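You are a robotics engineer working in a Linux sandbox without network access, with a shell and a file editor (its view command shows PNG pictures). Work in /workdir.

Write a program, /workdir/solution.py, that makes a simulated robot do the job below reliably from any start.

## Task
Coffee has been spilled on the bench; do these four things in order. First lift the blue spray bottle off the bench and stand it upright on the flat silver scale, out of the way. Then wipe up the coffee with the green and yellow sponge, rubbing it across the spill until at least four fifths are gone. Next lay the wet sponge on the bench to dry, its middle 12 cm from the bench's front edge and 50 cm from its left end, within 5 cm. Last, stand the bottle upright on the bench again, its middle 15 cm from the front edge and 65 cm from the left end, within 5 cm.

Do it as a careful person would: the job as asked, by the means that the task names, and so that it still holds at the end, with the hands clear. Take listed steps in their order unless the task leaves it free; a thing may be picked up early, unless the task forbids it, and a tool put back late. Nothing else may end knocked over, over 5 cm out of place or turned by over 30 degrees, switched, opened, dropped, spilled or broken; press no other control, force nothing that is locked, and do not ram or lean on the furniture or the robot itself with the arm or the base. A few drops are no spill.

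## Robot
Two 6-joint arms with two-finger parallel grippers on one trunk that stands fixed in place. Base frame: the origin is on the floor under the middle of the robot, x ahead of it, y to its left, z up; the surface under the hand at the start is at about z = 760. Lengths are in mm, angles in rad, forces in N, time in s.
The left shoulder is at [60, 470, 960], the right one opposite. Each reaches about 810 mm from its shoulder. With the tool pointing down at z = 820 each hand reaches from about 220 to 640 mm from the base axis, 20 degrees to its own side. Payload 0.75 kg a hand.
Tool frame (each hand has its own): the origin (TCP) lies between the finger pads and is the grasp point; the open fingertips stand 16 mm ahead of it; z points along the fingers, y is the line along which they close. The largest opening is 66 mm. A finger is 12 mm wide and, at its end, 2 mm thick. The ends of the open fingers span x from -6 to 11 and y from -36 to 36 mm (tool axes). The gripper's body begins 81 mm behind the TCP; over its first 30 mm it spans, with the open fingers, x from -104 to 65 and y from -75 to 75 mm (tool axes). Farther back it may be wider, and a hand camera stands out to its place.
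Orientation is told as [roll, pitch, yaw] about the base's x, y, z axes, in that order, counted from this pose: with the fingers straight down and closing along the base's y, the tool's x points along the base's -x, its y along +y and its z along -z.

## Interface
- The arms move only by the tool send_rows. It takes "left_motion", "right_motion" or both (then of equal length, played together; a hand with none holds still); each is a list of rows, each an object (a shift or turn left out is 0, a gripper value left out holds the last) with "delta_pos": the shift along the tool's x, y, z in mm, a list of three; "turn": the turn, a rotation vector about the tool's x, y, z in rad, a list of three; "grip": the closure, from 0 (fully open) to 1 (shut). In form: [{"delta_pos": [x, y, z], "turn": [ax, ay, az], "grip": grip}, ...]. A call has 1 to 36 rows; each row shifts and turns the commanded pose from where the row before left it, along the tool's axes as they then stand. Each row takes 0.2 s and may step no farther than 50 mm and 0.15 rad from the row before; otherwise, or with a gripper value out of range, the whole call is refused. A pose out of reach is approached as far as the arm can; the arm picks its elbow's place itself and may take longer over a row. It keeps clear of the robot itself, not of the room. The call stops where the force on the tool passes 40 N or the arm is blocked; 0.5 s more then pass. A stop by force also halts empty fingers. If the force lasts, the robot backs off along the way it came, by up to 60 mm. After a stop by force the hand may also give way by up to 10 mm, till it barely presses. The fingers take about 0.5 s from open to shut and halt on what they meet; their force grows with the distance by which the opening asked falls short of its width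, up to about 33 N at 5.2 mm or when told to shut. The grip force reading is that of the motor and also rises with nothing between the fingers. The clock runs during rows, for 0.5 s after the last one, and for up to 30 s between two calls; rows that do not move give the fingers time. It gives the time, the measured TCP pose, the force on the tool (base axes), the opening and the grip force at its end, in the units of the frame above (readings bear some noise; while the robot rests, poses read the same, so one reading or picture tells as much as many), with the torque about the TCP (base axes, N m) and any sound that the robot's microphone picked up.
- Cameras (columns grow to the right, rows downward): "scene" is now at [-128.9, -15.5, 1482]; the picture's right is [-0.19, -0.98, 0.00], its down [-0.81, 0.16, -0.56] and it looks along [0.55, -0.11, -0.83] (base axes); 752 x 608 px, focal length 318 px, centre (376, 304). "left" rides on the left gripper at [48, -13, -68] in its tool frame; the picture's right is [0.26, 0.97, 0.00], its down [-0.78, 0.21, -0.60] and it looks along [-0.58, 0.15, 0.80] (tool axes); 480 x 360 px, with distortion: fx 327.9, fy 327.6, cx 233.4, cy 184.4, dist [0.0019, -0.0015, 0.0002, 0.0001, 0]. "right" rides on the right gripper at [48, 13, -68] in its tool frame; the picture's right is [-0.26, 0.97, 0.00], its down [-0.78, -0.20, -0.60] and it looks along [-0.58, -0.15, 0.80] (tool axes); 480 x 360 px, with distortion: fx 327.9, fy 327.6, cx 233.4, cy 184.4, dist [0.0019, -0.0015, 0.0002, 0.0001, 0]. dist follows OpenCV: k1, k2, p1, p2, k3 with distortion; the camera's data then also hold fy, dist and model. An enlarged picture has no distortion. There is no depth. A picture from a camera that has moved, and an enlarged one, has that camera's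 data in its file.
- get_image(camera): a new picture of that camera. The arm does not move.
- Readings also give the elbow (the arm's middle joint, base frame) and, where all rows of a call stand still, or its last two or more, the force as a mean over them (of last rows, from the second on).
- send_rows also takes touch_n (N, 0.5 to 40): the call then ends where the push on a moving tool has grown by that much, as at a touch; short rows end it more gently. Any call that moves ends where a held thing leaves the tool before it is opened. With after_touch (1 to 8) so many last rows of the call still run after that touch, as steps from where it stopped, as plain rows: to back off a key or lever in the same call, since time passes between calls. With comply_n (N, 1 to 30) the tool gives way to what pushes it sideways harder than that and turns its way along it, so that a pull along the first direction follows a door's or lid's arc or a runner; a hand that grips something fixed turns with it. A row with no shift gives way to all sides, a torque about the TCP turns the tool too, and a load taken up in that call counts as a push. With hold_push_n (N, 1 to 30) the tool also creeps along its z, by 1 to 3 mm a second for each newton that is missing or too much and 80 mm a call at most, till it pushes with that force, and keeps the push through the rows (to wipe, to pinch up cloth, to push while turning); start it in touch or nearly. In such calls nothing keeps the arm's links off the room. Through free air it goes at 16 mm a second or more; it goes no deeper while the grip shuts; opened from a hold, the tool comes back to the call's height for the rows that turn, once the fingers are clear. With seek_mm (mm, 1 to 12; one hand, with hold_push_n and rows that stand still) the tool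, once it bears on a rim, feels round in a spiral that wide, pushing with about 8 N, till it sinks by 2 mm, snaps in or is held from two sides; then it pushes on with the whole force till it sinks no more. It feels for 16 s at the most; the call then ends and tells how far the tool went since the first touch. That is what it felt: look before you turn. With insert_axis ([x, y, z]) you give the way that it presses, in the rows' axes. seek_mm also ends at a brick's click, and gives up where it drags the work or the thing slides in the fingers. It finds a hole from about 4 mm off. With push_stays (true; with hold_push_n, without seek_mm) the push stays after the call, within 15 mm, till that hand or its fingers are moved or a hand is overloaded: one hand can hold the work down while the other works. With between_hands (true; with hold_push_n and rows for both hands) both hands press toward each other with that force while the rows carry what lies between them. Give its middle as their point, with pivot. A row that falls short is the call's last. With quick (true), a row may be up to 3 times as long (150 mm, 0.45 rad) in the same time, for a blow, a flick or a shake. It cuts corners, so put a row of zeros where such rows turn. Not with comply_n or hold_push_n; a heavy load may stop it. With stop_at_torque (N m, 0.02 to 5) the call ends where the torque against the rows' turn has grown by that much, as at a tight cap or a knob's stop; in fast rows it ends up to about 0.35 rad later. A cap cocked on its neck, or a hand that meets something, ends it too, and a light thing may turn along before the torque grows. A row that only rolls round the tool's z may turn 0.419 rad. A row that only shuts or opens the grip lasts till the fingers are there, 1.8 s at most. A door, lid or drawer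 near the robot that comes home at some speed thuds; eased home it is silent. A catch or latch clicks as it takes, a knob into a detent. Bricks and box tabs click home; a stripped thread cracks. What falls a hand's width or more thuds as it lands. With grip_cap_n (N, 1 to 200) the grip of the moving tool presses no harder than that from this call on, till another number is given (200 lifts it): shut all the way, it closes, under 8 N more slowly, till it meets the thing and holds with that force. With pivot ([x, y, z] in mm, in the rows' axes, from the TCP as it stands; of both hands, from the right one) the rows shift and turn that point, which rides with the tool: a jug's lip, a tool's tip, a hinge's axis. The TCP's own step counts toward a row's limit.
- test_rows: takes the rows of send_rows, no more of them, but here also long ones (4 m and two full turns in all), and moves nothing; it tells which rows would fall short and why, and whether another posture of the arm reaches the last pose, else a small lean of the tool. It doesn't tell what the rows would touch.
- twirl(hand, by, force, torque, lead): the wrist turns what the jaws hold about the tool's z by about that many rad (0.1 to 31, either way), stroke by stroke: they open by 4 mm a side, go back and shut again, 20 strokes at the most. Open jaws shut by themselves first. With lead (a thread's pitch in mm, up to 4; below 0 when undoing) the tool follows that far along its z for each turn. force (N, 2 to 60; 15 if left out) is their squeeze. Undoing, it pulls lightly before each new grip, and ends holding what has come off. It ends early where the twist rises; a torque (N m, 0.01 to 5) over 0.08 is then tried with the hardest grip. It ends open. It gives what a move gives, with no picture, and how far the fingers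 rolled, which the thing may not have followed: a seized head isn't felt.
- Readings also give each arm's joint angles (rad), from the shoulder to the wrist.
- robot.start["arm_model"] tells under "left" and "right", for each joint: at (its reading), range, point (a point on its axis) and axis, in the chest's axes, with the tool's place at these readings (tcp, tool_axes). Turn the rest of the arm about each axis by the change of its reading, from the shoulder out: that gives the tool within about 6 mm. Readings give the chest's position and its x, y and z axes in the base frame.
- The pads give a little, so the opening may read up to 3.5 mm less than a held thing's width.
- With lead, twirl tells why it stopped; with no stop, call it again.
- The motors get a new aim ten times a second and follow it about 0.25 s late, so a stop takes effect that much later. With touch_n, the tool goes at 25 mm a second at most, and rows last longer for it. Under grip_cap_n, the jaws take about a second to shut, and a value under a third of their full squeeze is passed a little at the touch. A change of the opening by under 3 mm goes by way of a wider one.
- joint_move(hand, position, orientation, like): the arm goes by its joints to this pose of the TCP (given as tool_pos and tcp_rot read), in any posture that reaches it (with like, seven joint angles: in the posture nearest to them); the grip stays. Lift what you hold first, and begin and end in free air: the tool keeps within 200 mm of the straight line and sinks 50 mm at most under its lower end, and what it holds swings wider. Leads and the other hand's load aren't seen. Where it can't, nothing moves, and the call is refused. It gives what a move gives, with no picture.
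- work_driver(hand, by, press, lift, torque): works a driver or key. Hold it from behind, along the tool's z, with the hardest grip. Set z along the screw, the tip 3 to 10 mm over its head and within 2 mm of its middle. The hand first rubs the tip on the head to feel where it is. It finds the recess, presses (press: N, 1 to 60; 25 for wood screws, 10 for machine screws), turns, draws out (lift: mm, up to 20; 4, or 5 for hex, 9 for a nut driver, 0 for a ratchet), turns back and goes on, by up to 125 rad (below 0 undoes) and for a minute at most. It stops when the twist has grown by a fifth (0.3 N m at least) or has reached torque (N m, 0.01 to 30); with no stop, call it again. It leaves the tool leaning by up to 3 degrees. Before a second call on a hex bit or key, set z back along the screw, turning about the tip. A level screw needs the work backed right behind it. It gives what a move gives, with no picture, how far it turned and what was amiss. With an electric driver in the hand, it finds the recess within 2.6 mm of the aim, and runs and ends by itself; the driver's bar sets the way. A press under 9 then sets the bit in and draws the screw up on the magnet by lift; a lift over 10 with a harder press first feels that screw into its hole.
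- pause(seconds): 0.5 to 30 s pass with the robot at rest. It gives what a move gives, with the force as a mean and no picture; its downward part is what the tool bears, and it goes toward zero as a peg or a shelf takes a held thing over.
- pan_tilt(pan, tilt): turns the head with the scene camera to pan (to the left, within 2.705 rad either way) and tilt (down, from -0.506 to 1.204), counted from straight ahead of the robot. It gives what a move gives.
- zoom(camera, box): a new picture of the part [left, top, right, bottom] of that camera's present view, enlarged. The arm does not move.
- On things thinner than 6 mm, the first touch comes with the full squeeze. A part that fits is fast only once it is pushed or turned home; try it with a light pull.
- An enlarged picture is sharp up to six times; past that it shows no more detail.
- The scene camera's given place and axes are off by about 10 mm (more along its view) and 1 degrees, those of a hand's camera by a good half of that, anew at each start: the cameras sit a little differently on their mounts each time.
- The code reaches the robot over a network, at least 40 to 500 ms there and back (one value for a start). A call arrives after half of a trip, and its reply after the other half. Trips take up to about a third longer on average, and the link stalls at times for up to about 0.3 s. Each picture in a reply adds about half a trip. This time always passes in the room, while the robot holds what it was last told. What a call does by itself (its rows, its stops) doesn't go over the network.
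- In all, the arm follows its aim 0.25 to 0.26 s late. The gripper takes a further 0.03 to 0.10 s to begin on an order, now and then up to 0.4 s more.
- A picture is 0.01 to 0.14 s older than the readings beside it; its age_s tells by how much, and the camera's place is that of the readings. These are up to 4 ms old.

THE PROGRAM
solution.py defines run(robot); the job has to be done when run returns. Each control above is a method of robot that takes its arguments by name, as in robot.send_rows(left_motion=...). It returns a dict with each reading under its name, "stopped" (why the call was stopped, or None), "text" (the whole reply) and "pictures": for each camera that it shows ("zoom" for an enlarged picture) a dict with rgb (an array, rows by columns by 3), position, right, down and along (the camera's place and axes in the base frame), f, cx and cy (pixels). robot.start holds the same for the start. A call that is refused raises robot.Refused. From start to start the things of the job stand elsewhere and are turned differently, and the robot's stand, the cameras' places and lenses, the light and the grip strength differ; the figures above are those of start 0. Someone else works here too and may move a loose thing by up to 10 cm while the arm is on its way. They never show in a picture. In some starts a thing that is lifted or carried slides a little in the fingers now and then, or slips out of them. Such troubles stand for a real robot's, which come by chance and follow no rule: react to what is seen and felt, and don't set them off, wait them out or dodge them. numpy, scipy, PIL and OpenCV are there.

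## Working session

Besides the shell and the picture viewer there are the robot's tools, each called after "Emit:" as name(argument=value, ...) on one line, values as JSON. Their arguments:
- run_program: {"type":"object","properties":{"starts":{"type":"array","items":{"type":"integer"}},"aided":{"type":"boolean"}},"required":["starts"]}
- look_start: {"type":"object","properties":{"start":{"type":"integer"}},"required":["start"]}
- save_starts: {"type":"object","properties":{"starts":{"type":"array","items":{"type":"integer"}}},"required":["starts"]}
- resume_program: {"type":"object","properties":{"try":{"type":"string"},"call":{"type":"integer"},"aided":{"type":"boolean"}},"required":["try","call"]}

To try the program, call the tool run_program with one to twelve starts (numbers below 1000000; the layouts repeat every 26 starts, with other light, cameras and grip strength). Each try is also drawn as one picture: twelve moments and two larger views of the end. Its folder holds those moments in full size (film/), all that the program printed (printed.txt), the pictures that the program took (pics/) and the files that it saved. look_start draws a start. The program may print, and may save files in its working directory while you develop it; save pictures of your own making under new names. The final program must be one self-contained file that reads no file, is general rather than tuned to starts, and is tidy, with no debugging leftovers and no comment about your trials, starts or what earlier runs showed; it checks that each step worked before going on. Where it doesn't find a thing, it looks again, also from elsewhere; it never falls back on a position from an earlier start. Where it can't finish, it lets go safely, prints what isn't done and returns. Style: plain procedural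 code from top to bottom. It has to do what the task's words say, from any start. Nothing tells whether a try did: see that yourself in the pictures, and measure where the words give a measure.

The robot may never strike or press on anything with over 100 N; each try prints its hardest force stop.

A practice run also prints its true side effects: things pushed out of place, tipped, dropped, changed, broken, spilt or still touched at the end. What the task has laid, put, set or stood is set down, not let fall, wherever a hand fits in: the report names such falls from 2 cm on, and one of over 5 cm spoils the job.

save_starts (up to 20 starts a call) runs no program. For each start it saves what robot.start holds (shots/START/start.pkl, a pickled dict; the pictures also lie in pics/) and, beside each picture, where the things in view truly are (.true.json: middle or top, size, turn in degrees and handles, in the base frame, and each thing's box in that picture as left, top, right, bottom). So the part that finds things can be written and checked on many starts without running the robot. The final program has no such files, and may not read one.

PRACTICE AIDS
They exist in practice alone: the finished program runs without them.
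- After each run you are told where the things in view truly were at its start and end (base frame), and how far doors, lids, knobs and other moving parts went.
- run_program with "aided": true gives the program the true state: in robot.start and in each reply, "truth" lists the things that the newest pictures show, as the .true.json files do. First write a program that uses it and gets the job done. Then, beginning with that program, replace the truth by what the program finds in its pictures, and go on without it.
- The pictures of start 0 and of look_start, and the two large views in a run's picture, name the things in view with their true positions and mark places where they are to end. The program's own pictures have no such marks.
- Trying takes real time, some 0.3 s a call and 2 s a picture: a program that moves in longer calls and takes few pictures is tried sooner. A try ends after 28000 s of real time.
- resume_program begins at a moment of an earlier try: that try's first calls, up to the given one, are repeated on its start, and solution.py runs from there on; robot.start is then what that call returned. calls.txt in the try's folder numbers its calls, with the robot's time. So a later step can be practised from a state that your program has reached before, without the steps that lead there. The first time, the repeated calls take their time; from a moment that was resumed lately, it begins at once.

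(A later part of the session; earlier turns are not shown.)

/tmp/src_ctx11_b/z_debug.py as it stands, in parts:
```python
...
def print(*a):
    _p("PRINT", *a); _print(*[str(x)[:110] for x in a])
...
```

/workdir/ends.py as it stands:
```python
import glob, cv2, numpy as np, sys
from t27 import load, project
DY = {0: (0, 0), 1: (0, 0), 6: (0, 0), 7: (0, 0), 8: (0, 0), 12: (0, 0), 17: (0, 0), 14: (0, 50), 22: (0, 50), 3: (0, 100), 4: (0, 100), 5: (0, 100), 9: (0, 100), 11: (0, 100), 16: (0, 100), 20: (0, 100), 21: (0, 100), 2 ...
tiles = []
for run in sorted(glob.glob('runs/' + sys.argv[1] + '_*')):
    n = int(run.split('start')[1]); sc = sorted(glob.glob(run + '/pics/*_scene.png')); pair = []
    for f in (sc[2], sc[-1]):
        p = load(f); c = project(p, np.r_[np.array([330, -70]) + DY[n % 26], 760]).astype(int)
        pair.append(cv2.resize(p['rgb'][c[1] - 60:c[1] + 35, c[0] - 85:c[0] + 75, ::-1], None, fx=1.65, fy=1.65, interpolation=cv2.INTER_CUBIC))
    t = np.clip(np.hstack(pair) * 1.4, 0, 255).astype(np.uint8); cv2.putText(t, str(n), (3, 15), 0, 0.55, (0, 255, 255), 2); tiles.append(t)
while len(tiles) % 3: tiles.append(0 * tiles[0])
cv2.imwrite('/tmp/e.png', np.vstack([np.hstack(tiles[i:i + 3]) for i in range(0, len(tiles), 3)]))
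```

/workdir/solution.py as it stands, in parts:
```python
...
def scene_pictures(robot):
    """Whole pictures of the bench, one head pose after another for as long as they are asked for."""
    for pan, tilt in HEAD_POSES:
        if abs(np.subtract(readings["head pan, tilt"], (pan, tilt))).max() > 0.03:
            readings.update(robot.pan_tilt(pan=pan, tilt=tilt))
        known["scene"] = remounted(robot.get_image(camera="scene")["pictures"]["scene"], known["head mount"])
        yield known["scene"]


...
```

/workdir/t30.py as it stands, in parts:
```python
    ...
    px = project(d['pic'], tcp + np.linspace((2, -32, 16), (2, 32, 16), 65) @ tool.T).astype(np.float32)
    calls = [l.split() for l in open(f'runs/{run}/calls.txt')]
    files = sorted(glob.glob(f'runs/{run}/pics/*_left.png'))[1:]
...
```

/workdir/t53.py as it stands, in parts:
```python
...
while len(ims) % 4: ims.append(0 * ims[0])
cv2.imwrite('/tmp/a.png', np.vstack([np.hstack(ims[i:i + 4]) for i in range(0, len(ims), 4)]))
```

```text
truly, at the end (base frame, mm): glass cleaner bottle middle [369.0, 7.0, 872.0], turned -120.0 degrees; flat digital scale pan top [378.0, -200.0, 778.0], turned -90.0 degrees; bench sponge middle [339.0, 150.0, 776.0]; bench front top [410.0, -350.0, 760.0], turned -90.0 degrees; blue dust cloth middle [350.0, 489.0, 764.0], its own corners [[234.0, 593.0, 764.0], [245.0, 376.0, 763.0], [463.0, 387.0, 767.0], [453.0, 602.0, 765.0]], 100% lying open; flat digital scale tare button middle [274.0, -255.0, 779.0], slid to -0.0 (shut 0.0, open 2.0); old yellow lot card middle [528.0, 520.0, 760.0], its own corners [[493.0, 585.0, 760.0], [487.0, 459.0, 760.0], [563.0, 455.0, 760.0], [569.0, 581.0, 760.0]], 100% lying open; ink pad middle [528.0, 310.0, 767.0], turned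 -90.0 degrees; red reject tray middle [594.0, -412.0, 774.0], turned -90.0 degrees; flat digital scale middle [360.0, -200.0, 769.0], turned -90.0 degrees; green pass tray middle [594.0, -335.0, 774.0], turned -90.0 degrees; white lot card middle [620.0, 480.0, 760.0], turned -86.0 degrees; glass cleaner bottle trigger middle [385.0, 33.0, 940.0], turned to -0.0 degrees (shut 0.0, open 20.0)
truly, parts that move: glass cleaner bottle trigger turns from 0 (shut) to 20 (open) degrees: -0 at the start, -0 to -0 on the way, -0 at the end; flat digital scale tare button slides from 0 (shut) to 2 (open) mm: -0 at the start, -0 to -0 on the way, -0 at the end; measure key slides from 0 (shut) to 4 (open) mm: -0 at the start, -0 to -0 on the way, -0 at the end; count key slides from 0 (shut) to 4 (open) mm: -0 at the start, -0 to -0 on the way, -0 at the end; add to lot key slides from 0 (shut) to 4 (open) mm: -0 at the start, -0 to -0 on the way, -0 at the end; clear lot key slides from 0 (shut) to 4 (open) mm: -0 at the start, -0 to -0 on the way, -0 at the end; ink pad lid turns from 0 (shut) to 182 (open) degrees: 182 at the start, 182 to 182 on the way, 182 at the end; field knob turns from -35 (shut) to 35 (open) degrees: -35 at the start, -35 to -35 on the way, -35 at the end
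All four steps are done.

start 142: the program ran to its end; ended at 199 s after 118 calls; force stops 0; side effects: none; picture: runs/069_start142/film.png
truly, at the start (base frame, mm): glass cleaner bottle middle [408.0, -126.0, 872.0], turned 93.0 degrees; flat digital scale pan top [378.0, -300.0, 778.0], turned -90.0 degrees; bench sponge middle [398.0, 77.0, 776.0]; bench front top [410.0, -450.0, 760.0], turned -90.0 degrees; glass cleaner bottle trigger middle [410.0, -156.0, 940.0], turned to -0.0 degrees (shut 0.0, open 20.0); pen middle [525.0, 0.0, 765.0], turned -94.0 degrees; ink pad middle [528.0, 210.0, 767.0], turned -90.0 degrees; count key middle [625.0, 81.0, 804.0], slid to -0.0 (shut 0.0, open 4.0); measure key middle [625.0, 27.0, 804.0], slid to -0.0 (shut 0.0, open 4.0); add to lot key middle [625.0, -27.0, 804.0], slid to -0.0 (shut 0.0, open 4.0); clear lot key middle [625.0, -81.0, 804.0], slid to -0.0 (shut 0.0, open 4.0); back light switch middle [675.0, 38.0, 832.0], turned to 22.0 degrees (shut -22.0, open 22.0); flat digital scale middle [360.0, -300.0, 769.0], turned -90.0 degrees; main switch middle [675.0, 84.0, 832.0], turned to 22.0 degrees (shut -22.0, open 22.0); top lamp switch middle [675.0, -8.0, 832.0], turned to 22.0 degrees (shut -22.0, open 22.0); flat digital scale tare button middle [274.0, -355.0, 779.0], slid to -0.0 (shut 0.0, open 2.0)
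truly, at the end (base frame, mm): glass cleaner bottle middle [372.0, -100.0, 872.0], turned 64.0 degrees; flat digital scale pan top [378.0, -300.0, 778.0], turned -90.0 degrees; bench sponge middle [333.0, 52.0, 776.0]; bench front top [410.0, -450.0, 760.0], turned -90.0 degrees; blue dust cloth middle [350.0, 389.0, 764.0], its own corners [[234.0, 493.0, 764.0], [245.0, 276.0, 763.0], [463.0, 287.0, 767.0], [453.0, 502.0, 765.0]], 100% lying open; flat digital scale tare button middle [274.0, -355.0, 779.0], slid to -0.0 (shut 0.0, open 2.0); flat digital scale middle [360.0, -300.0, 769.0], turned -90.0 degrees; old yellow lot card middle [528.0, 420.0, 760.0], its own corners [[493.0, 485.0, 760.0], [487.0, 358.0, 760.0], [563.0, 354.0, 760.0], [569.0, 481.0, 760.0]], 100% lying open; glass cleaner bottle trigger middle [358.0, -127.0, 940.0], turned to -0.0 degrees (shut 0.0, open 20.0); red reject tray middle [594.0, -512.0, 774.0], turned -90.0 degrees; green pass tray middle [594.0, -435.0, 774.0], turned -90.0 degrees; ink pad middle [528.0, 210.0, 767.0], turned -90.0 degrees; white lot card middle [620.0, 380.0, 760.0], turned -86.0 degrees
truly, parts that move: glass cleaner bottle trigger turns from 0 (shut) to 20 (open) degrees: -0 at the start, -0 to -0 on the way, -0 at the end; count key slides from 0 (shut) to 4 (open) mm: -0 at the start, -0 to -0 on the way, -0 at the end; measure key slides from 0 (shut) to 4 (open) mm: -0 at the start, -0 to -0 on the way, -0 at the end; add to lot key slides from 0 (shut) to 4 (open) mm: -0 at the start, -0 to -0 on the way, -0 at the end; clear lot key slides from 0 (shut) to 4 (open) mm: -0 at the start, -0 to -0 on the way, -0 at the end; back light switch turns from -22 (shut) to 22 (open) degrees: 22 at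 the start, 22 to 22 on the way, 22 at the end; main switch turns from -22 (shut) to 22 (open) degrees: 22 at the start, 22 to 22 on the way, 22 at the end; top lamp switch turns from -22 (shut) to 22 (open) degrees: 22 at the start, 22 to 22 on the way, 22 at the end
All four steps are done.

start 143: the program ran to its end; ended at 232 s after 146 calls; force stops 0; side effects: none; picture: runs/069_start143/film.png
truly, at the start (base frame, mm): glass cleaner bottle middle [434.0, 36.0, 872.0], turned -68.0 degrees; flat digital scale pan top [378.0, -150.0, 778.0], turned -90.0 degrees; bench sponge middle [363.0, 206.0, 776.0]; bench front top [410.0, -300.0, 760.0], turned -90.0 degrees; glass cleaner bottle trigger middle [422.0, 64.0, 940.0], turned to -0.0 degrees (shut 0.0, open 20.0); flat digital scale middle [360.0, -150.0, 769.0], turned -90.0 degrees; flat digital scale tare button middle [274.0, -205.0, 779.0], slid to -0.0 (shut 0.0, open 2.0); black hex nut middle [520.0, -33.0, 767.0], turned -70.0 degrees; undersize washer middle [519.0, -72.0, 765.0], turned -90.0 degrees; blue goods tray middle [540.0, -30.0, 771.0], turned -90.0 degrees; large washer middle [560.0, -70.0, 765.0], turned -90.0 degrees; long hex bolt middle [560.0, 10.0, 769.0], turned 10.0 degrees; pen middle [525.0, 150.0, 765.0], turned -94.0 degrees; clear lot key middle [625.0, 69.0, 804.0], slid to -0.0 (shut 0.0, open 4.0); ink pad middle [528.0, 360.0, 767.0], turned -90.0 degrees; grey console cable middle [635.0, -84.0, 765.0]
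truly, at the end (base frame, mm): glass cleaner bottle middle [372.0, 54.0, 872.0], turned -119.0 degrees; flat digital scale pan top [378.0, -150.0, 778.0], turned -90.0 degrees; bench sponge middle [337.0, 201.0, 776.0]; bench front top [410.0, -300.0, 760.0], turned -90.0 degrees; blue dust cloth middle [350.0, 539.0, 764.0], its own corners [[234.0, 643.0, 764.0], [245.0, 426.0, 763.0], [463.0, 437.0, 767.0], [453.0, 652.0, 765.0]], 100% lying open; ink pad middle [528.0, 360.0, 767.0], turned -90.0 degrees; old yellow lot card middle [528.0, 570.0, 760.0], its own corners [[493.0, 635.0, 760.0], [487.0, 509.0, 760.0], [563.0, 505.0, 760.0], [569.0, 631.0, 760.0]], 100% lying open; glass cleaner bottle trigger middle [387.0, 81.0, 940.0], turned to -0.0 degrees (shut 0.0, open 20.0); flat digital scale tare button middle [274.0, -205.0, 779.0], slid to -0.0 (shut 0.0, open 2.0); red reject tray middle [594.0, -362.0, 774.0], turned -90.0 degrees; ink pad lid middle [602.0, 360.0, 765.0], turned to 182.0 degrees (shut 0.0, open 182.0)
truly, parts that move: glass cleaner bottle trigger turns from 0 (shut) to 20 (open) degrees: -0 at the start, -0 to -0 on the way, -0 at the end; flat digital scale tare button slides from 0 (shut) to 2 (open) mm: -0 at the start, -0 to -0 on the way, -0 at the end; clear lot key slides from 0 (shut) to 4 (open) mm: -0 at the start, -0 to -0 on the way, -0 at the end; ink pad lid turns from 0 (shut) to 182 (open) degrees: 182 at the start, 182 to 182 on the way, 182 at the end; add to lot key slides from 0 (shut) to 4 (open) mm: -0 at the start, -0 to -0 on the way, -0 at the end; measure key slides from 0 (shut) to 4 (open) mm: -0 at the start, -0 to -0 on the way, -0 at the end; count key slides from 0 (shut) to 4 (open) mm: -0 at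 the start, -0 to -0 on the way, -0 at the end; top lamp switch turns from -22 (shut) to 22 (open) degrees: 22 at the start, 22 to 22 on the way, 22 at the end
All four steps are done.

start 144: the program ran to its end; ended at 221 s after 117 calls; force stops 0; side effects: none; picture: runs/069_start144/film.png
truly, at the start (base frame, mm): glass cleaner bottle middle [412.0, -82.0, 872.0], turned -91.0 degrees; flat digital scale pan top [378.0, -250.0, 778.0], turned -90.0 degrees; bench sponge middle [353.0, 99.0, 776.0]; bench front top [410.0, -400.0, 760.0], turned -90.0 degrees; glass cleaner bottle trigger middle [413.0, -51.0, 940.0], turned to -0.0 degrees (shut 0.0, open 20.0); pen middle [525.0, 50.0, 765.0], turned -94.0 degrees; ink pad middle [528.0, 260.0, 767.0], turned -90.0 degrees; count key middle [625.0, 131.0, 804.0], slid to -0.0 (shut 0.0, open 4.0); measure key middle [625.0, 77.0, 804.0], slid to -0.0 (shut 0.0, open 4.0); thin hex bolt middle [516.0, -92.0, 768.0], turned -12.0 degrees; add to lot key middle [625.0, 23.0, 804.0], slid to -0.0 (shut 0.0, open 4.0); flat digital scale middle [360.0, -250.0, 769.0], turned -90.0 degrees; flat digital scale tare button middle [274.0, -305.0, 779.0], slid to -0.0 (shut 0.0, open 2.0); long hex bolt middle [560.0, -90.0, 769.0], turned 10.0 degrees; clear lot key middle [625.0, -31.0, 804.0], slid to -0.0 (shut 0.0, open 4.0); main switch middle [675.0, 134.0, 832.0], turned to 22.0 degrees (shut -22.0, open 22.0)
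truly, at the end (base frame, mm): glass cleaner bottle middle [365.0, -46.0, 872.0], turned -116.0 degrees; flat digital scale pan top [378.0, -250.0, 778.0], turned -90.0 degrees; bench sponge middle [338.0, 98.0, 776.0]; bench front top [410.0, -400.0, 760.0], turned -90.0 degrees; blue dust cloth middle [350.0, 439.0, 764.0], its own corners [[234.0, 543.0, 764.0], [245.0, 326.0, 763.0], [463.0, 337.0, 767.0], [453.0, 552.0, 765.0]], 100% lying open; flat digital scale tare button middle [274.0, -305.0, 779.0], slid to -0.0 (shut 0.0, open 2.0); old yellow lot card middle [528.0, 470.0, 760.0], its own corners [[493.0, 535.0, 760.0], [487.0, 409.0, 760.0], [563.0, 405.0, 760.0], [569.0, 531.0, 760.0]], 100% lying open; flat digital scale middle [360.0, -250.0, 769.0], turned -90.0 degrees; red reject tray middle [594.0, -462.0, 774.0], turned -90.0 degrees; ink pad middle [528.0, 260.0, 767.0], turned -90.0 degrees; green pass tray middle [594.0, -385.0, 774.0], turned -90.0 degrees; white lot card middle [620.0, 430.0, 760.0], turned -86.0 degrees
truly, parts that move: glass cleaner bottle trigger turns from 0 (shut) to 20 (open) degrees: -0 at the start, -0 to -0 on the way, -0 at the end; count key slides from 0 (shut) to 4 (open) mm: -0 at the start, -0 to -0 on the way, -0 at the end; measure key slides from 0 (shut) to 4 (open) mm: -0 at the start, -0 to -0 on the way, -0 at the end; add to lot key slides from 0 (shut) to 4 (open) mm: -0 at the start, -0 to -0 on the way, -0 at the end; flat digital scale tare button slides from 0 (shut) to 2 (open) mm: -0 at the start, -0 to -0 on the way, -0 at the end; clear lot key slides from 0 (shut) to 4 (open) mm: -0 at the start, -0 to -0 on the way, -0 at the end; main switch turns from -22 (shut) to 22 (open) degrees: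 22 at the start, 22 to 22 on the way, 22 at the end; back light switch turns from -22 (shut) to 22 (open) degrees: 22 at the start, 22 to 22 on the way, 22 at the end
All four steps are done.

start 145: the program ran to its end; ended at 232 s after 153 calls; force stops 0; side effects: none; picture: runs/069_start145/film.png
truly, at the start (base frame, mm): glass cleaner bottle middle [480.0, 25.0, 872.0], turned 80.0 degrees; flat digital scale pan top [428.0, -150.0, 778.0], turned -90.0 degrees; bench sponge middle [485.0, 213.0, 776.0]; bench front top [460.0, -300.0, 760.0], turned -90.0 degrees; glass cleaner bottle trigger middle [475.0, -6.0, 940.0], turned to -0.0 degrees (shut 0.0, open 20.0); flat digital scale tare button middle [324.0, -205.0, 779.0], slid to -0.0 (shut 0.0, open 2.0); flat digital scale middle [410.0, -150.0, 769.0], turned -90.0 degrees; ink pad middle [578.0, 360.0, 767.0], turned -90.0 degrees; pen middle [575.0, 150.0, 765.0], turned -94.0 degrees; count key middle [675.0, 231.0, 804.0], slid to -0.0 (shut 0.0, open 4.0); ink pad lid middle [652.0, 360.0, 765.0], turned to 182.0 degrees (shut 0.0, open 182.0); blue dust cloth middle [400.0, 539.0, 764.0], its own corners [[284.0, 643.0, 764.0], [295.0, 426.0, 763.0], [513.0, 437.0, 767.0], [503.0, 652.0, 765.0]], 100% lying open; measure key middle [675.0, 177.0, 804.0], slid to -0.0 (shut 0.0, open 4.0); undersize washer middle [569.0, -72.0, 765.0], turned -90.0 degrees; main switch middle [725.0, 234.0, 832.0], turned to 22.0 degrees (shut -22.0, open 22.0); black hex nut middle [570.0, -33.0, 767.0], turned -70.0 degrees
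truly, at the end (base frame, mm): glass cleaner bottle middle [418.0, 50.0, 872.0], turned 78.0 degrees; flat digital scale pan top [428.0, -150.0, 778.0], turned -90.0 degrees; bench sponge middle [387.0, 199.0, 776.0]; bench front top [460.0, -300.0, 760.0], turned -90.0 degrees; blue dust cloth middle [400.0, 539.0, 764.0], its own corners [[284.0, 643.0, 764.0], [295.0, 426.0, 763.0], [513.0, 437.0, 767.0], [503.0, 652.0, 765.0]], 100% lying open; flat digital scale tare button middle [324.0, -205.0, 779.0], slid to -0.0 (shut 0.0, open 2.0); ink pad middle [578.0, 360.0, 767.0], turned -90.0 degrees; old yellow lot card middle [578.0, 570.0, 760.0], its own corners [[544.0, 635.0, 760.0], [537.0, 508.0, 760.0], [613.0, 504.0, 760.0], [619.0, 631.0, 760.0]], 100% lying open
truly, parts that move: glass cleaner bottle trigger turns from 0 (shut) to 20 (open) degrees: -0 at the start, -0 to -0 on the way, -0 at the end; flat digital scale tare button slides from 0 (shut) to 2 (open) mm: -0 at the start, -0 to -0 on the way, -0 at the end; count key slides from 0 (shut) to 4 (open) mm: -0 at the start, -0 to -0 on the way, -0 at the end; ink pad lid turns from 0 (shut) to 182 (open) degrees: 182 at the start, 182 to 182 on the way, 182 at the end; measure key slides from 0 (shut) to 4 (open) mm: -0 at the start, -0 to -0 on the way, -0 at the end; main switch turns from -22 (shut) to 22 (open) degrees: 22 at the start, 22 to 22 on the way, 22 at the end; add to lot key slides from 0 (shut) to 4 (open) mm: -0 at the start, -0 to -0 on the way, -0 at the end; back light switch turns from -22 (shut) to 22 (open) degrees: 22 at the start, 22 to 22 on the way, 22 at the end
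All four steps are done.

start 146: the program ran to its end; ended at 211 s after 118 calls; force stops 0; side effects: none; picture: runs/069_start146/film.png
truly, at the start (base frame, mm): glass cleaner bottle middle [434.0, -38.0, 872.0], turned -88.0 degrees; flat digital scale pan top [378.0, -200.0, 778.0], turned -90.0 degrees; bench sponge middle [337.0, 187.0, 776.0]; bench front top [410.0, -350.0, 760.0], turned -90.0 degrees; glass cleaner bottle trigger middle [433.0, -7.0, 940.0], turned to -0.0 degrees (shut 0.0, open 20.0); flat digital scale middle [360.0, -200.0, 769.0], turned -90.0 degrees; flat digital scale tare button middle [274.0, -255.0, 779.0], slid to -0.0 (shut 0.0, open 2.0); pen middle [525.0, 100.0, 765.0], turned -94.0 degrees; undersize washer middle [519.0, -122.0, 765.0], turned -90.0 degrees; ink pad middle [528.0, 310.0, 767.0], turned -90.0 degrees; black hex nut middle [520.0, -83.0, 767.0], turned -70.0 degrees; count key middle [625.0, 181.0, 804.0], slid to -0.0 (shut 0.0, open 4.0); measure key middle [625.0, 127.0, 804.0], slid to -0.0 (shut 0.0, open 4.0); blue goods tray middle [540.0, -80.0, 771.0], turned -90.0 degrees; add to lot key middle [625.0, 73.0, 804.0], slid to -0.0 (shut 0.0, open 4.0); large washer middle [560.0, -120.0, 765.0], turned -90.0 degrees
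truly, at the end (base frame, mm): glass cleaner bottle middle [371.0, 4.0, 872.0], turned -118.0 degrees; flat digital scale pan top [378.0, -200.0, 778.0], turned -90.0 degrees; bench sponge middle [337.0, 151.0, 776.0]; bench front top [410.0, -350.0, 760.0], turned -90.0 degrees; blue dust cloth middle [350.0, 489.0, 764.0], its own corners [[234.0, 593.0, 764.0], [245.0, 376.0, 763.0], [463.0, 387.0, 767.0], [453.0, 602.0, 765.0]], 100% lying open; flat digital scale tare button middle [274.0, -255.0, 779.0], slid to -0.0 (shut 0.0, open 2.0); old yellow lot card middle [528.0, 520.0, 760.0], its own corners [[493.0, 585.0, 760.0], [487.0, 459.0, 760.0], [563.0, 455.0, 760.0], [569.0, 581.0, 760.0]], 100% lying open; ink pad middle [528.0, 310.0, 767.0], turned -90.0 degrees; red reject tray middle [594.0, -412.0, 774.0], turned -90.0 degrees; flat digital scale middle [360.0, -200.0, 769.0], turned -90.0 degrees; green pass tray middle [594.0, -335.0, 774.0], turned -90.0 degrees; white lot card middle [620.0, 480.0, 760.0], turned -86.0 degrees; glass cleaner bottle trigger middle [386.0, 31.0, 940.0], turned to -0.0 degrees (shut 0.0, open 20.0); ink pad lid middle [602.0, 310.0, 765.0], turned to 182.0 degrees (shut 0.0, open 182.0)
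truly, parts that move: glass cleaner bottle trigger turns from 0 (shut) to 20 (open) degrees: -0 at the start, -0 to -0 on the way, -0 at the end; flat digital scale tare button slides from 0 (shut) to 2 (open) mm: -0 at the start, -0 to -0 on the way, -0 at the end; count key slides from 0 (shut) to 4 (open) mm: -0 at the start, -0 to -0 on the way, -0 at the end; measure key slides from 0 (shut) to 4 (open) mm: -0 at the start, -0 to -0 on the way, -0 at the end; add to lot key slides from 0 (shut) to 4 (open) mm: -0 at the start, -0 to -0 on the way, -0 at the end; ink pad lid turns from 0 (shut) to 182 (open) degrees: 182 at the start, 182 to 182 on the way, 182 at the end; clear lot key slides from 0 (shut) to 4 (open) mm: -0 at the start, -0 to -0 on the way, -0 at the end; field knob turns from -35 (shut) to 35 (open) degrees: -35 at the start, -35 to -35 on the way, -35 at the end
All four steps are done.

start 147: the program ran to its end; ended at 178 s after 116 calls; force stops 0; side effects: none; picture: runs/069_start147/film.png
truly, at the start (base frame, mm): glass cleaner bottle middle [404.0, -118.0, 872.0], turned -83.0 degrees; flat digital scale pan top [378.0, -300.0, 778.0], turned -90.0 degrees; bench sponge middle [317.0, 144.0, 776.0]; bench front top [410.0, -450.0, 760.0], turned -90.0 degrees; glass cleaner bottle trigger middle [400.0, -87.0, 940.0], turned to -0.0 degrees (shut 0.0, open 20.0); flat digital scale middle [360.0, -300.0, 769.0], turned -90.0 degrees; flat digital scale tare button middle [274.0, -355.0, 779.0], slid to -0.0 (shut 0.0, open 2.0); undersize washer middle [519.0, -222.0, 765.0], turned -90.0 degrees; black hex nut middle [520.0, -183.0, 767.0], turned -70.0 degrees; thin hex bolt middle [516.0,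 -142.0, 768.0], turned -12.0 degrees; blue goods tray middle [540.0, -180.0, 771.0], turned -90.0 degrees; large washer middle [560.0, -220.0, 765.0], turned -90.0 degrees; long hex bolt middle [560.0, -140.0, 769.0], turned 10.0 degrees; pen middle [525.0, 0.0, 765.0], turned -94.0 degrees; clear lot key middle [625.0, -81.0, 804.0], slid to -0.0 (shut 0.0, open 4.0); grey console cable middle [635.0, -235.0, 765.0]
truly, at the end (base frame, mm): glass cleaner bottle middle [368.0, -97.0, 872.0], turned -108.0 degrees; flat digital scale pan top [378.0, -300.0, 778.0], turned -90.0 degrees; bench sponge middle [336.0, 51.0, 776.0]; bench front top [410.0, -450.0, 760.0], turned -90.0 degrees; blue dust cloth middle [350.0, 389.0, 764.0], its own corners [[234.0, 493.0, 764.0], [245.0, 276.0, 763.0], [463.0, 287.0, 767.0], [453.0, 502.0, 765.0]], 100% lying open; flat digital scale tare button middle [274.0, -355.0, 779.0], slid to -0.0 (shut 0.0, open 2.0); flat digital scale middle [360.0, -300.0, 769.0], turned -90.0 degrees; old yellow lot card middle [528.0, 420.0, 760.0], its own corners [[493.0, 485.0, 760.0], [487.0, 358.0, 760.0], [563.0, 354.0, 760.0], [569.0, 481.0, 760.0]], 100% lying open; red reject tray middle [594.0, -512.0, 774.0], turned -90.0 degrees; green pass tray middle [594.0, -435.0, 774.0], turned -90.0 degrees; white lot card middle [620.0, 380.0, 760.0], turned -86.0 degrees; ink pad middle [528.0, 210.0, 767.0], turned -90.0 degrees
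truly, parts that move: glass cleaner bottle trigger turns from 0 (shut) to 20 (open) degrees: -0 at the start, -0 to -0 on the way, -0 at the end; flat digital scale tare button slides from 0 (shut) to 2 (open) mm: -0 at the start, -0 to -0 on the way, -0 at the end; clear lot key slides from 0 (shut) to 4 (open) mm: -0 at the start, -0 to -0 on the way, -0 at the end; add to lot key slides from 0 (shut) to 4 (open) mm: -0 at the start, -0 to -0 on the way, -0 at the end; measure key slides from 0 (shut) to 4 (open) mm: -0 at the start, -0 to -0 on the way, -0 at the end; field knob turns from -35 (shut) to 35 (open) degrees: -35 at the start, -35 to -35 on the way, -35 at the end; ink pad lid turns from 0 (shut) to 182 (open) degrees: 182 at the start, 182 to 182 on the way, 182 at the end; count key slides from 0 (shut) to 4 (open) mm: -0 at the start, -0 to -0 on the way, -0 at the end
All four steps are done.

start 148: the program ran to its end; ended at 255 s after 152 calls; force stops 0; side effects: none; picture: runs/069_start148/film.png
truly, at the start (base frame, mm): glass cleaner bottle middle [494.0, 76.0, 872.0], turned -96.0 degrees; flat digital scale pan top [428.0, -150.0, 778.0], turned -90.0 degrees; bench sponge middle [505.0, 197.0, 776.0]; bench front top [460.0, -300.0, 760.0], turned -90.0 degrees; glass cleaner bottle trigger middle [497.0, 107.0, 940.0], turned to -0.0 degrees (shut 0.0, open 20.0); flat digital scale middle [410.0, -150.0, 769.0], turned -90.0 degrees; flat digital scale tare button middle [324.0, -205.0, 779.0], slid to -0.0 (shut 0.0, open 2.0); black hex nut middle [570.0, -33.0, 767.0], turned -70.0 degrees; undersize washer middle [569.0, -72.0, 765.0], turned -90.0 degrees; thin hex bolt middle [566.0, 8.0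, 768.0], turned -12.0 degrees; blue goods tray middle [590.0, -30.0, 771.0], turned -90.0 degrees; large washer middle [610.0, -70.0, 765.0], turned -90.0 degrees; long hex bolt middle [610.0, 10.0, 769.0], turned 10.0 degrees; pen middle [575.0, 150.0, 765.0], turned -94.0 degrees; ink pad middle [578.0, 360.0, 767.0], turned -90.0 degrees; clear lot key middle [675.0, 69.0, 804.0], slid to -0.0 (shut 0.0, open 4.0)
truly, at the end (base frame, mm): glass cleaner bottle middle [419.0, 54.0, 872.0], turned -103.0 degrees; flat digital scale pan top [428.0, -150.0, 778.0], turned -90.0 degrees; bench sponge middle [385.0, 202.0, 776.0]; bench front top [460.0, -300.0, 760.0], turned -90.0 degrees; blue dust cloth middle [400.0, 539.0, 764.0], its own corners [[284.0, 643.0, 764.0], [295.0, 426.0, 763.0], [513.0, 437.0, 767.0], [503.0, 652.0, 765.0]], 100% lying open; glass cleaner bottle trigger middle [426.0, 84.0, 940.0], turned to -0.0 degrees (shut 0.0, open 20.0); flat digital scale tare button middle [324.0, -205.0, 779.0], slid to -0.0 (shut 0.0, open 2.0); ink pad middle [578.0, 360.0, 767.0], turned -90.0 degrees; old yellow lot card middle [578.0, 570.0, 760.0], its own corners [[544.0, 635.0, 760.0], [537.0, 508.0, 760.0], [613.0, 504.0, 760.0], [619.0, 631.0, 760.0]], 100% lying open
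truly, parts that move: glass cleaner bottle trigger turns from 0 (shut) to 20 (open) degrees: -0 at the start, -0 to -0 on the way, -0 at the end; flat digital scale tare button slides from 0 (shut) to 2 (open) mm: -0 at the start, -0 to -0 on the way, -0 at the end; clear lot key slides from 0 (shut) to 4 (open) mm: -0 at the start, -0 to -0 on the way, -0 at the end; count key slides from 0 (shut) to 4 (open) mm: -0 at the start, -0 to -0 on the way, -0 at the end; measure key slides from 0 (shut) to 4 (open) mm: -0 at the start, -0 to -0 on the way, -0 at the end; add to lot key slides from 0 (shut) to 4 (open) mm: -0 at the start, -0 to -0 on the way, -0 at the end; back light switch turns from -22 (shut) to 22 (open) degrees: 22 at the start, 22 to 22 on the way, 22 at the end; main switch turns from -22 (shut) to 22 (open) degrees: 22 at the start, 22 to 22 on the way, 22 at the end
All four steps are done.

start 149: the program ran to its end; ended at 209 s after 121 calls; force stops 0; side effects: none; picture: runs/069_start149/film.png
truly, at the start (base frame, mm): glass cleaner bottle middle [477.0, 2.0, 872.0], turned 24.0 degrees; flat digital scale pan top [428.0, -150.0, 778.0], turned -90.0 degrees; bench sponge middle [378.0, 202.0, 776.0]; bench front top [460.0, -300.0, 760.0], turned -90.0 degrees; glass cleaner bottle trigger middle [449.0, -10.0, 940.0], turned to -0.0 degrees (shut 0.0, open 20.0); flat digital scale middle [410.0, -150.0, 769.0], turned -90.0 degrees; flat digital scale tare button middle [324.0, -205.0, 779.0], slid to -0.0 (shut 0.0, open 2.0); black hex nut middle [570.0, -33.0, 767.0], turned -70.0 degrees; undersize washer middle [569.0, -72.0, 765.0], turned -90.0 degrees; blue goods tray middle [590.0, -30.0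, 771.0], turned -90.0 degrees; pen middle [575.0, 150.0, 765.0], turned -94.0 degrees; large washer middle [610.0, -70.0, 765.0], turned -90.0 degrees; ink pad middle [578.0, 360.0, 767.0], turned -90.0 degrees; count key middle [675.0, 231.0, 804.0], slid to -0.0 (shut 0.0, open 4.0); measure key middle [675.0, 177.0, 804.0], slid to -0.0 (shut 0.0, open 4.0); add to lot key middle [675.0, 123.0, 804.0], slid to -0.0 (shut 0.0, open 4.0)
truly, at the end (base frame, mm): glass cleaner bottle middle [424.0, 53.0, 872.0], turned 59.0 degrees; flat digital scale pan top [428.0, -150.0, 778.0], turned -90.0 degrees; bench sponge middle [389.0, 198.0, 776.0]; bench front top [460.0, -300.0, 760.0], turned -90.0 degrees; blue dust cloth middle [400.0, 539.0, 764.0], its own corners [[284.0, 643.0, 764.0], [295.0, 426.0, 763.0], [513.0, 437.0, 767.0], [503.0, 652.0, 765.0]], 100% lying open; flat digital scale tare button middle [324.0, -205.0, 779.0], slid to -0.0 (shut 0.0, open 2.0); ink pad middle [578.0, 360.0, 767.0], turned -90.0 degrees; old yellow lot card middle [578.0, 570.0, 760.0], its own corners [[544.0, 635.0, 760.0], [537.0, 508.0, 760.0], [613.0, 504.0, 760.0], [619.0, 631.0, 760.0]], 100% lying open
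truly, parts that move: glass cleaner bottle trigger turns from 0 (shut) to 20 (open) degrees: -0 at the start, -0 to -0 on the way, -0 at the end; flat digital scale tare button slides from 0 (shut) to 2 (open) mm: -0 at the start, -0 to -0 on the way, -0 at the end; count key slides from 0 (shut) to 4 (open) mm: -0 at the start, -0 to -0 on the way, -0 at the end; measure key slides from 0 (shut) to 4 (open) mm: -0 at the start, -0 to -0 on the way, -0 at the end; add to lot key slides from 0 (shut) to 4 (open) mm: -0 at the start, -0 to -0 on the way, -0 at the end; clear lot key slides from 0 (shut) to 4 (open) mm: -0 at the start, -0 to -0 on the way, -0 at the end; field knob turns from -35 (shut) to 35 (open) degrees: -35 at the start, -35 to -35 on the way, -35 at the end; top lamp switch turns from -22 (shut) to 22 (open) degrees: 22 at the start, 22 to 22 on the way, 22 at the end
All four steps are done.
```

```bash
cd /workdir && python3 ends.py 069; python3 - <<'E'
import cv2,glob,numpy as np,re
# the zoom just before the two spill zooms = the check of the bottle on the scale
tiles=[]
for run in sorted(glob.glob('runs/069_*')):
    calls=[l.split()[-1] for l in open(run+'/calls.txt')]
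    k=next(i for i in range(len(calls)-4) if calls[i:i+5]==['zoom','get_image','zoom','zoom','get_image'])
    n=calls[:k+1].count('zoom')-1
    f=sorted(glob.glob(run+'/pics/*_zoom.png'))[n]
    i=cv2.resize(cv2.imread(f),(250,250),interpolation=cv2.INTER_AREA); cv2.putText(i,run[-3:],(3,15),0,0.55,(0,255,255),2); tiles.append(i)
top=np.vstack([np.hstack(tiles[:6]),np.hstack(tiles[6:])])
ims=[]
for f in sorted(glob.glob('runs/069_start138/pics/*_zoom.png')):
    i=cv2.resize(cv2.imread(f),(166,166),interpolation=cv2.INTER_AREA); cv2.putText(i,f.split('/')[-1][:3],(3,15),0,0.5,(0,255,255),2); ims.append(i)
while len(ims)%9: ims.append(0*ims[0])
low=np.vstack([np.hstack(ims[k:k+9]) for k in range(0,len(ims),9)])
cv2.imwrite('/tmp/a.png',np.clip(np.vstack([top[:,:low.shape[1]],low])*1.3,0,255).astype(np.uint8))
# distances from the goals, from the true end positions of this run
ends={138:((371,-94),(336,54),(378,-300)),139:((373,-3),(339,150),(378,-200)),140:((420,45),(384,196),(428,-150)),141:((369,7),(339,150),(378,-200)),142:((372,-100),(333,52),(378,-300)),143:((372,54),(337,201),(378,-150)),144:((365,-46),(338,98),(378,-250)),145:((418,50),(387,199),(428,-150)),146:((371,4),(337,151),(378,-200)),147:((368,-97),(336,51),(378,-300)),148:((419,54),(385,202),(428,-150)),149:((424,53),(389,198),(428,-150))}
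d=np.array([[np.linalg.norm(np.subtract(b,(370,-100))-np.subtract(p,(378,-300))),np.linalg.norm(np.subtract(s,(340,50))-np.subtract(p,(378,-300)))] for b,s,p in ends.values()])
print(d.max(axis=0))
E
md5sum solution.py runs/069_start149/solution.py
```

```text
[7.07106781 7.28010989]
e6854cf54386c6b4a30aa58996ff22d1  solution.py
e6854cf54386c6b4a30aa58996ff22d1  runs/069_start149/solution.py
```

View /tmp/e.png

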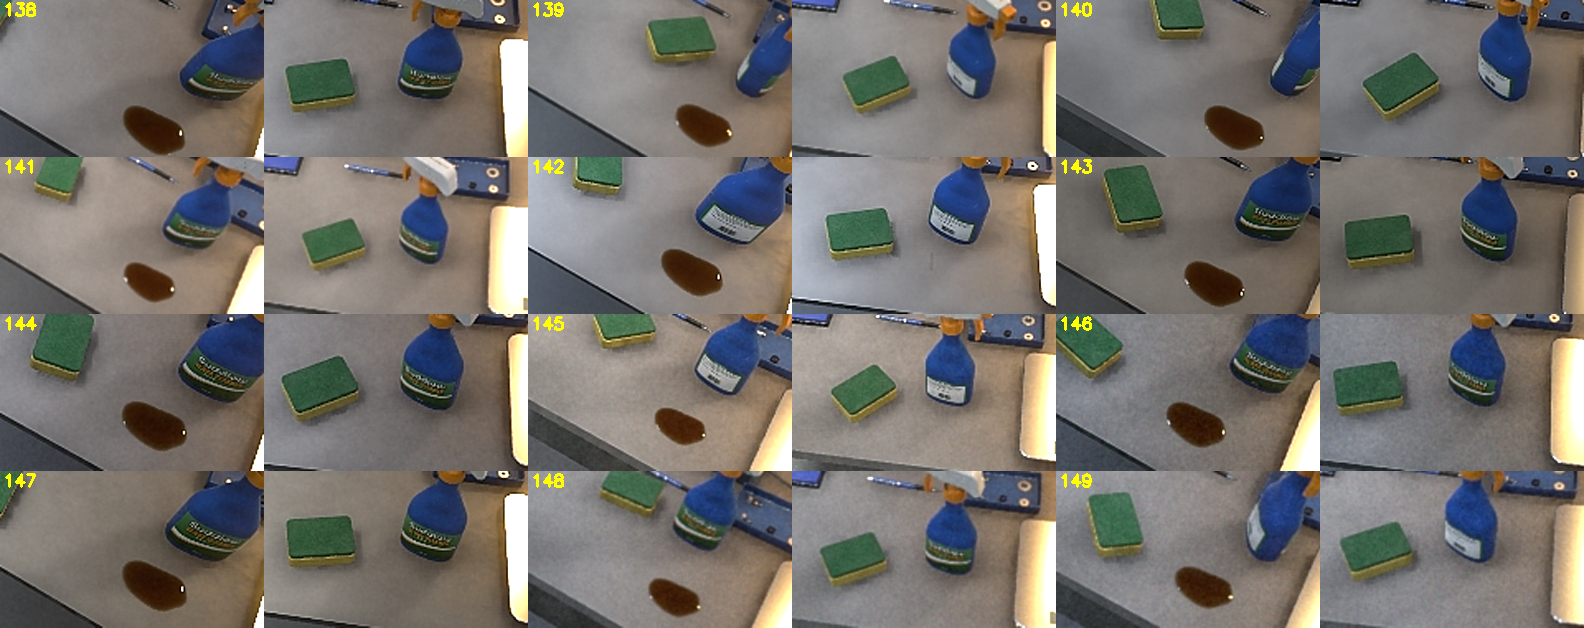

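View /tmp/a.png

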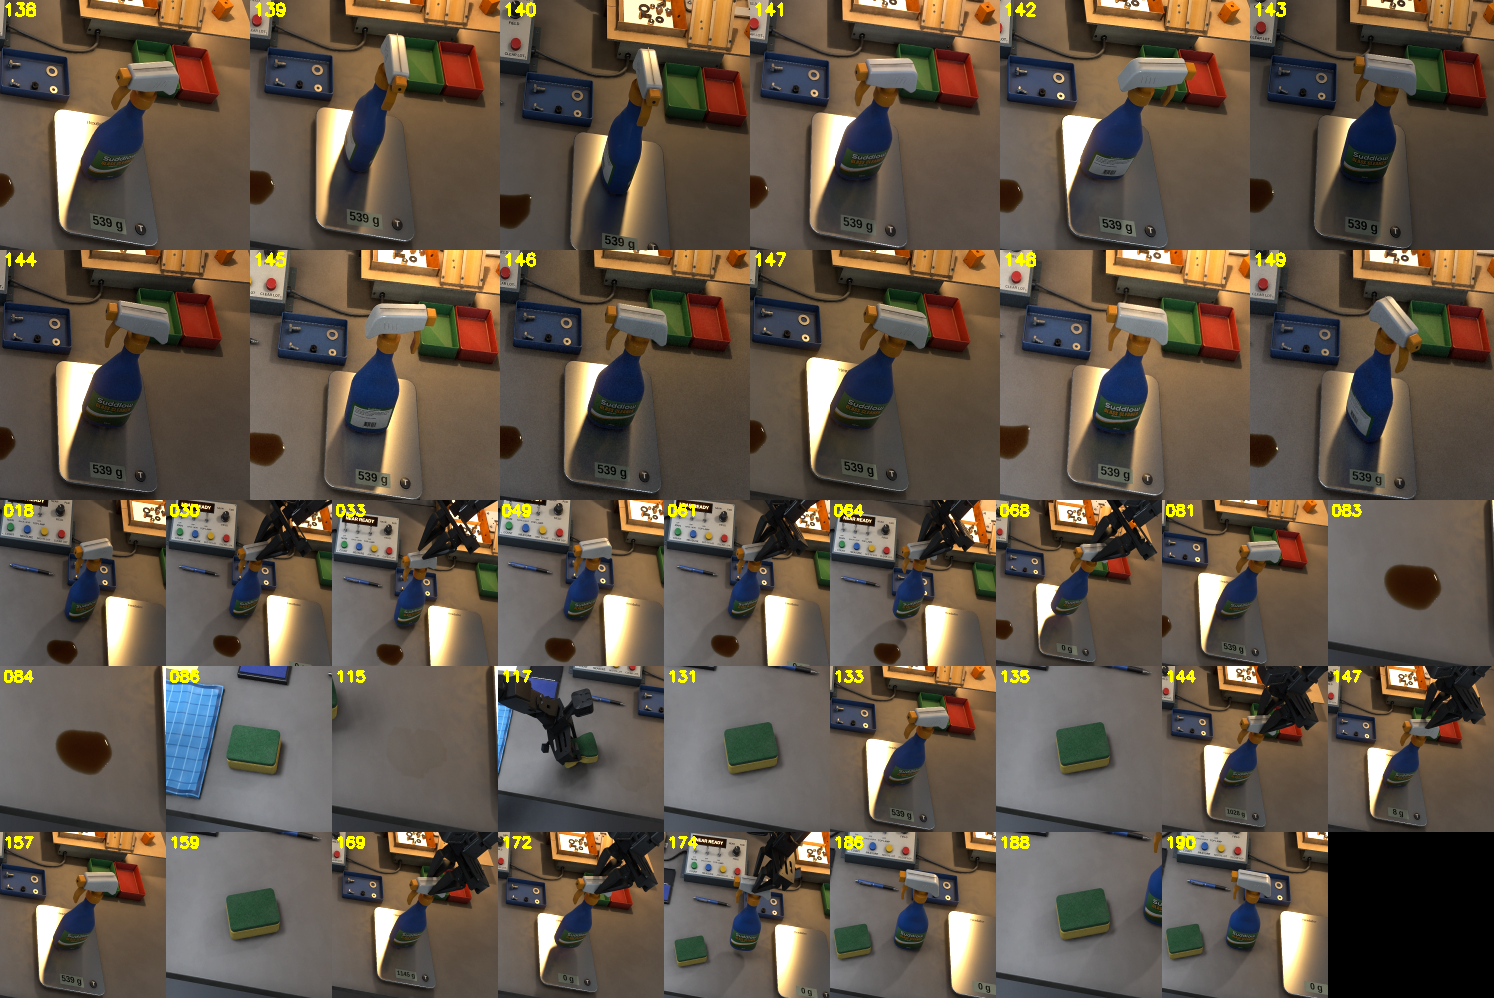

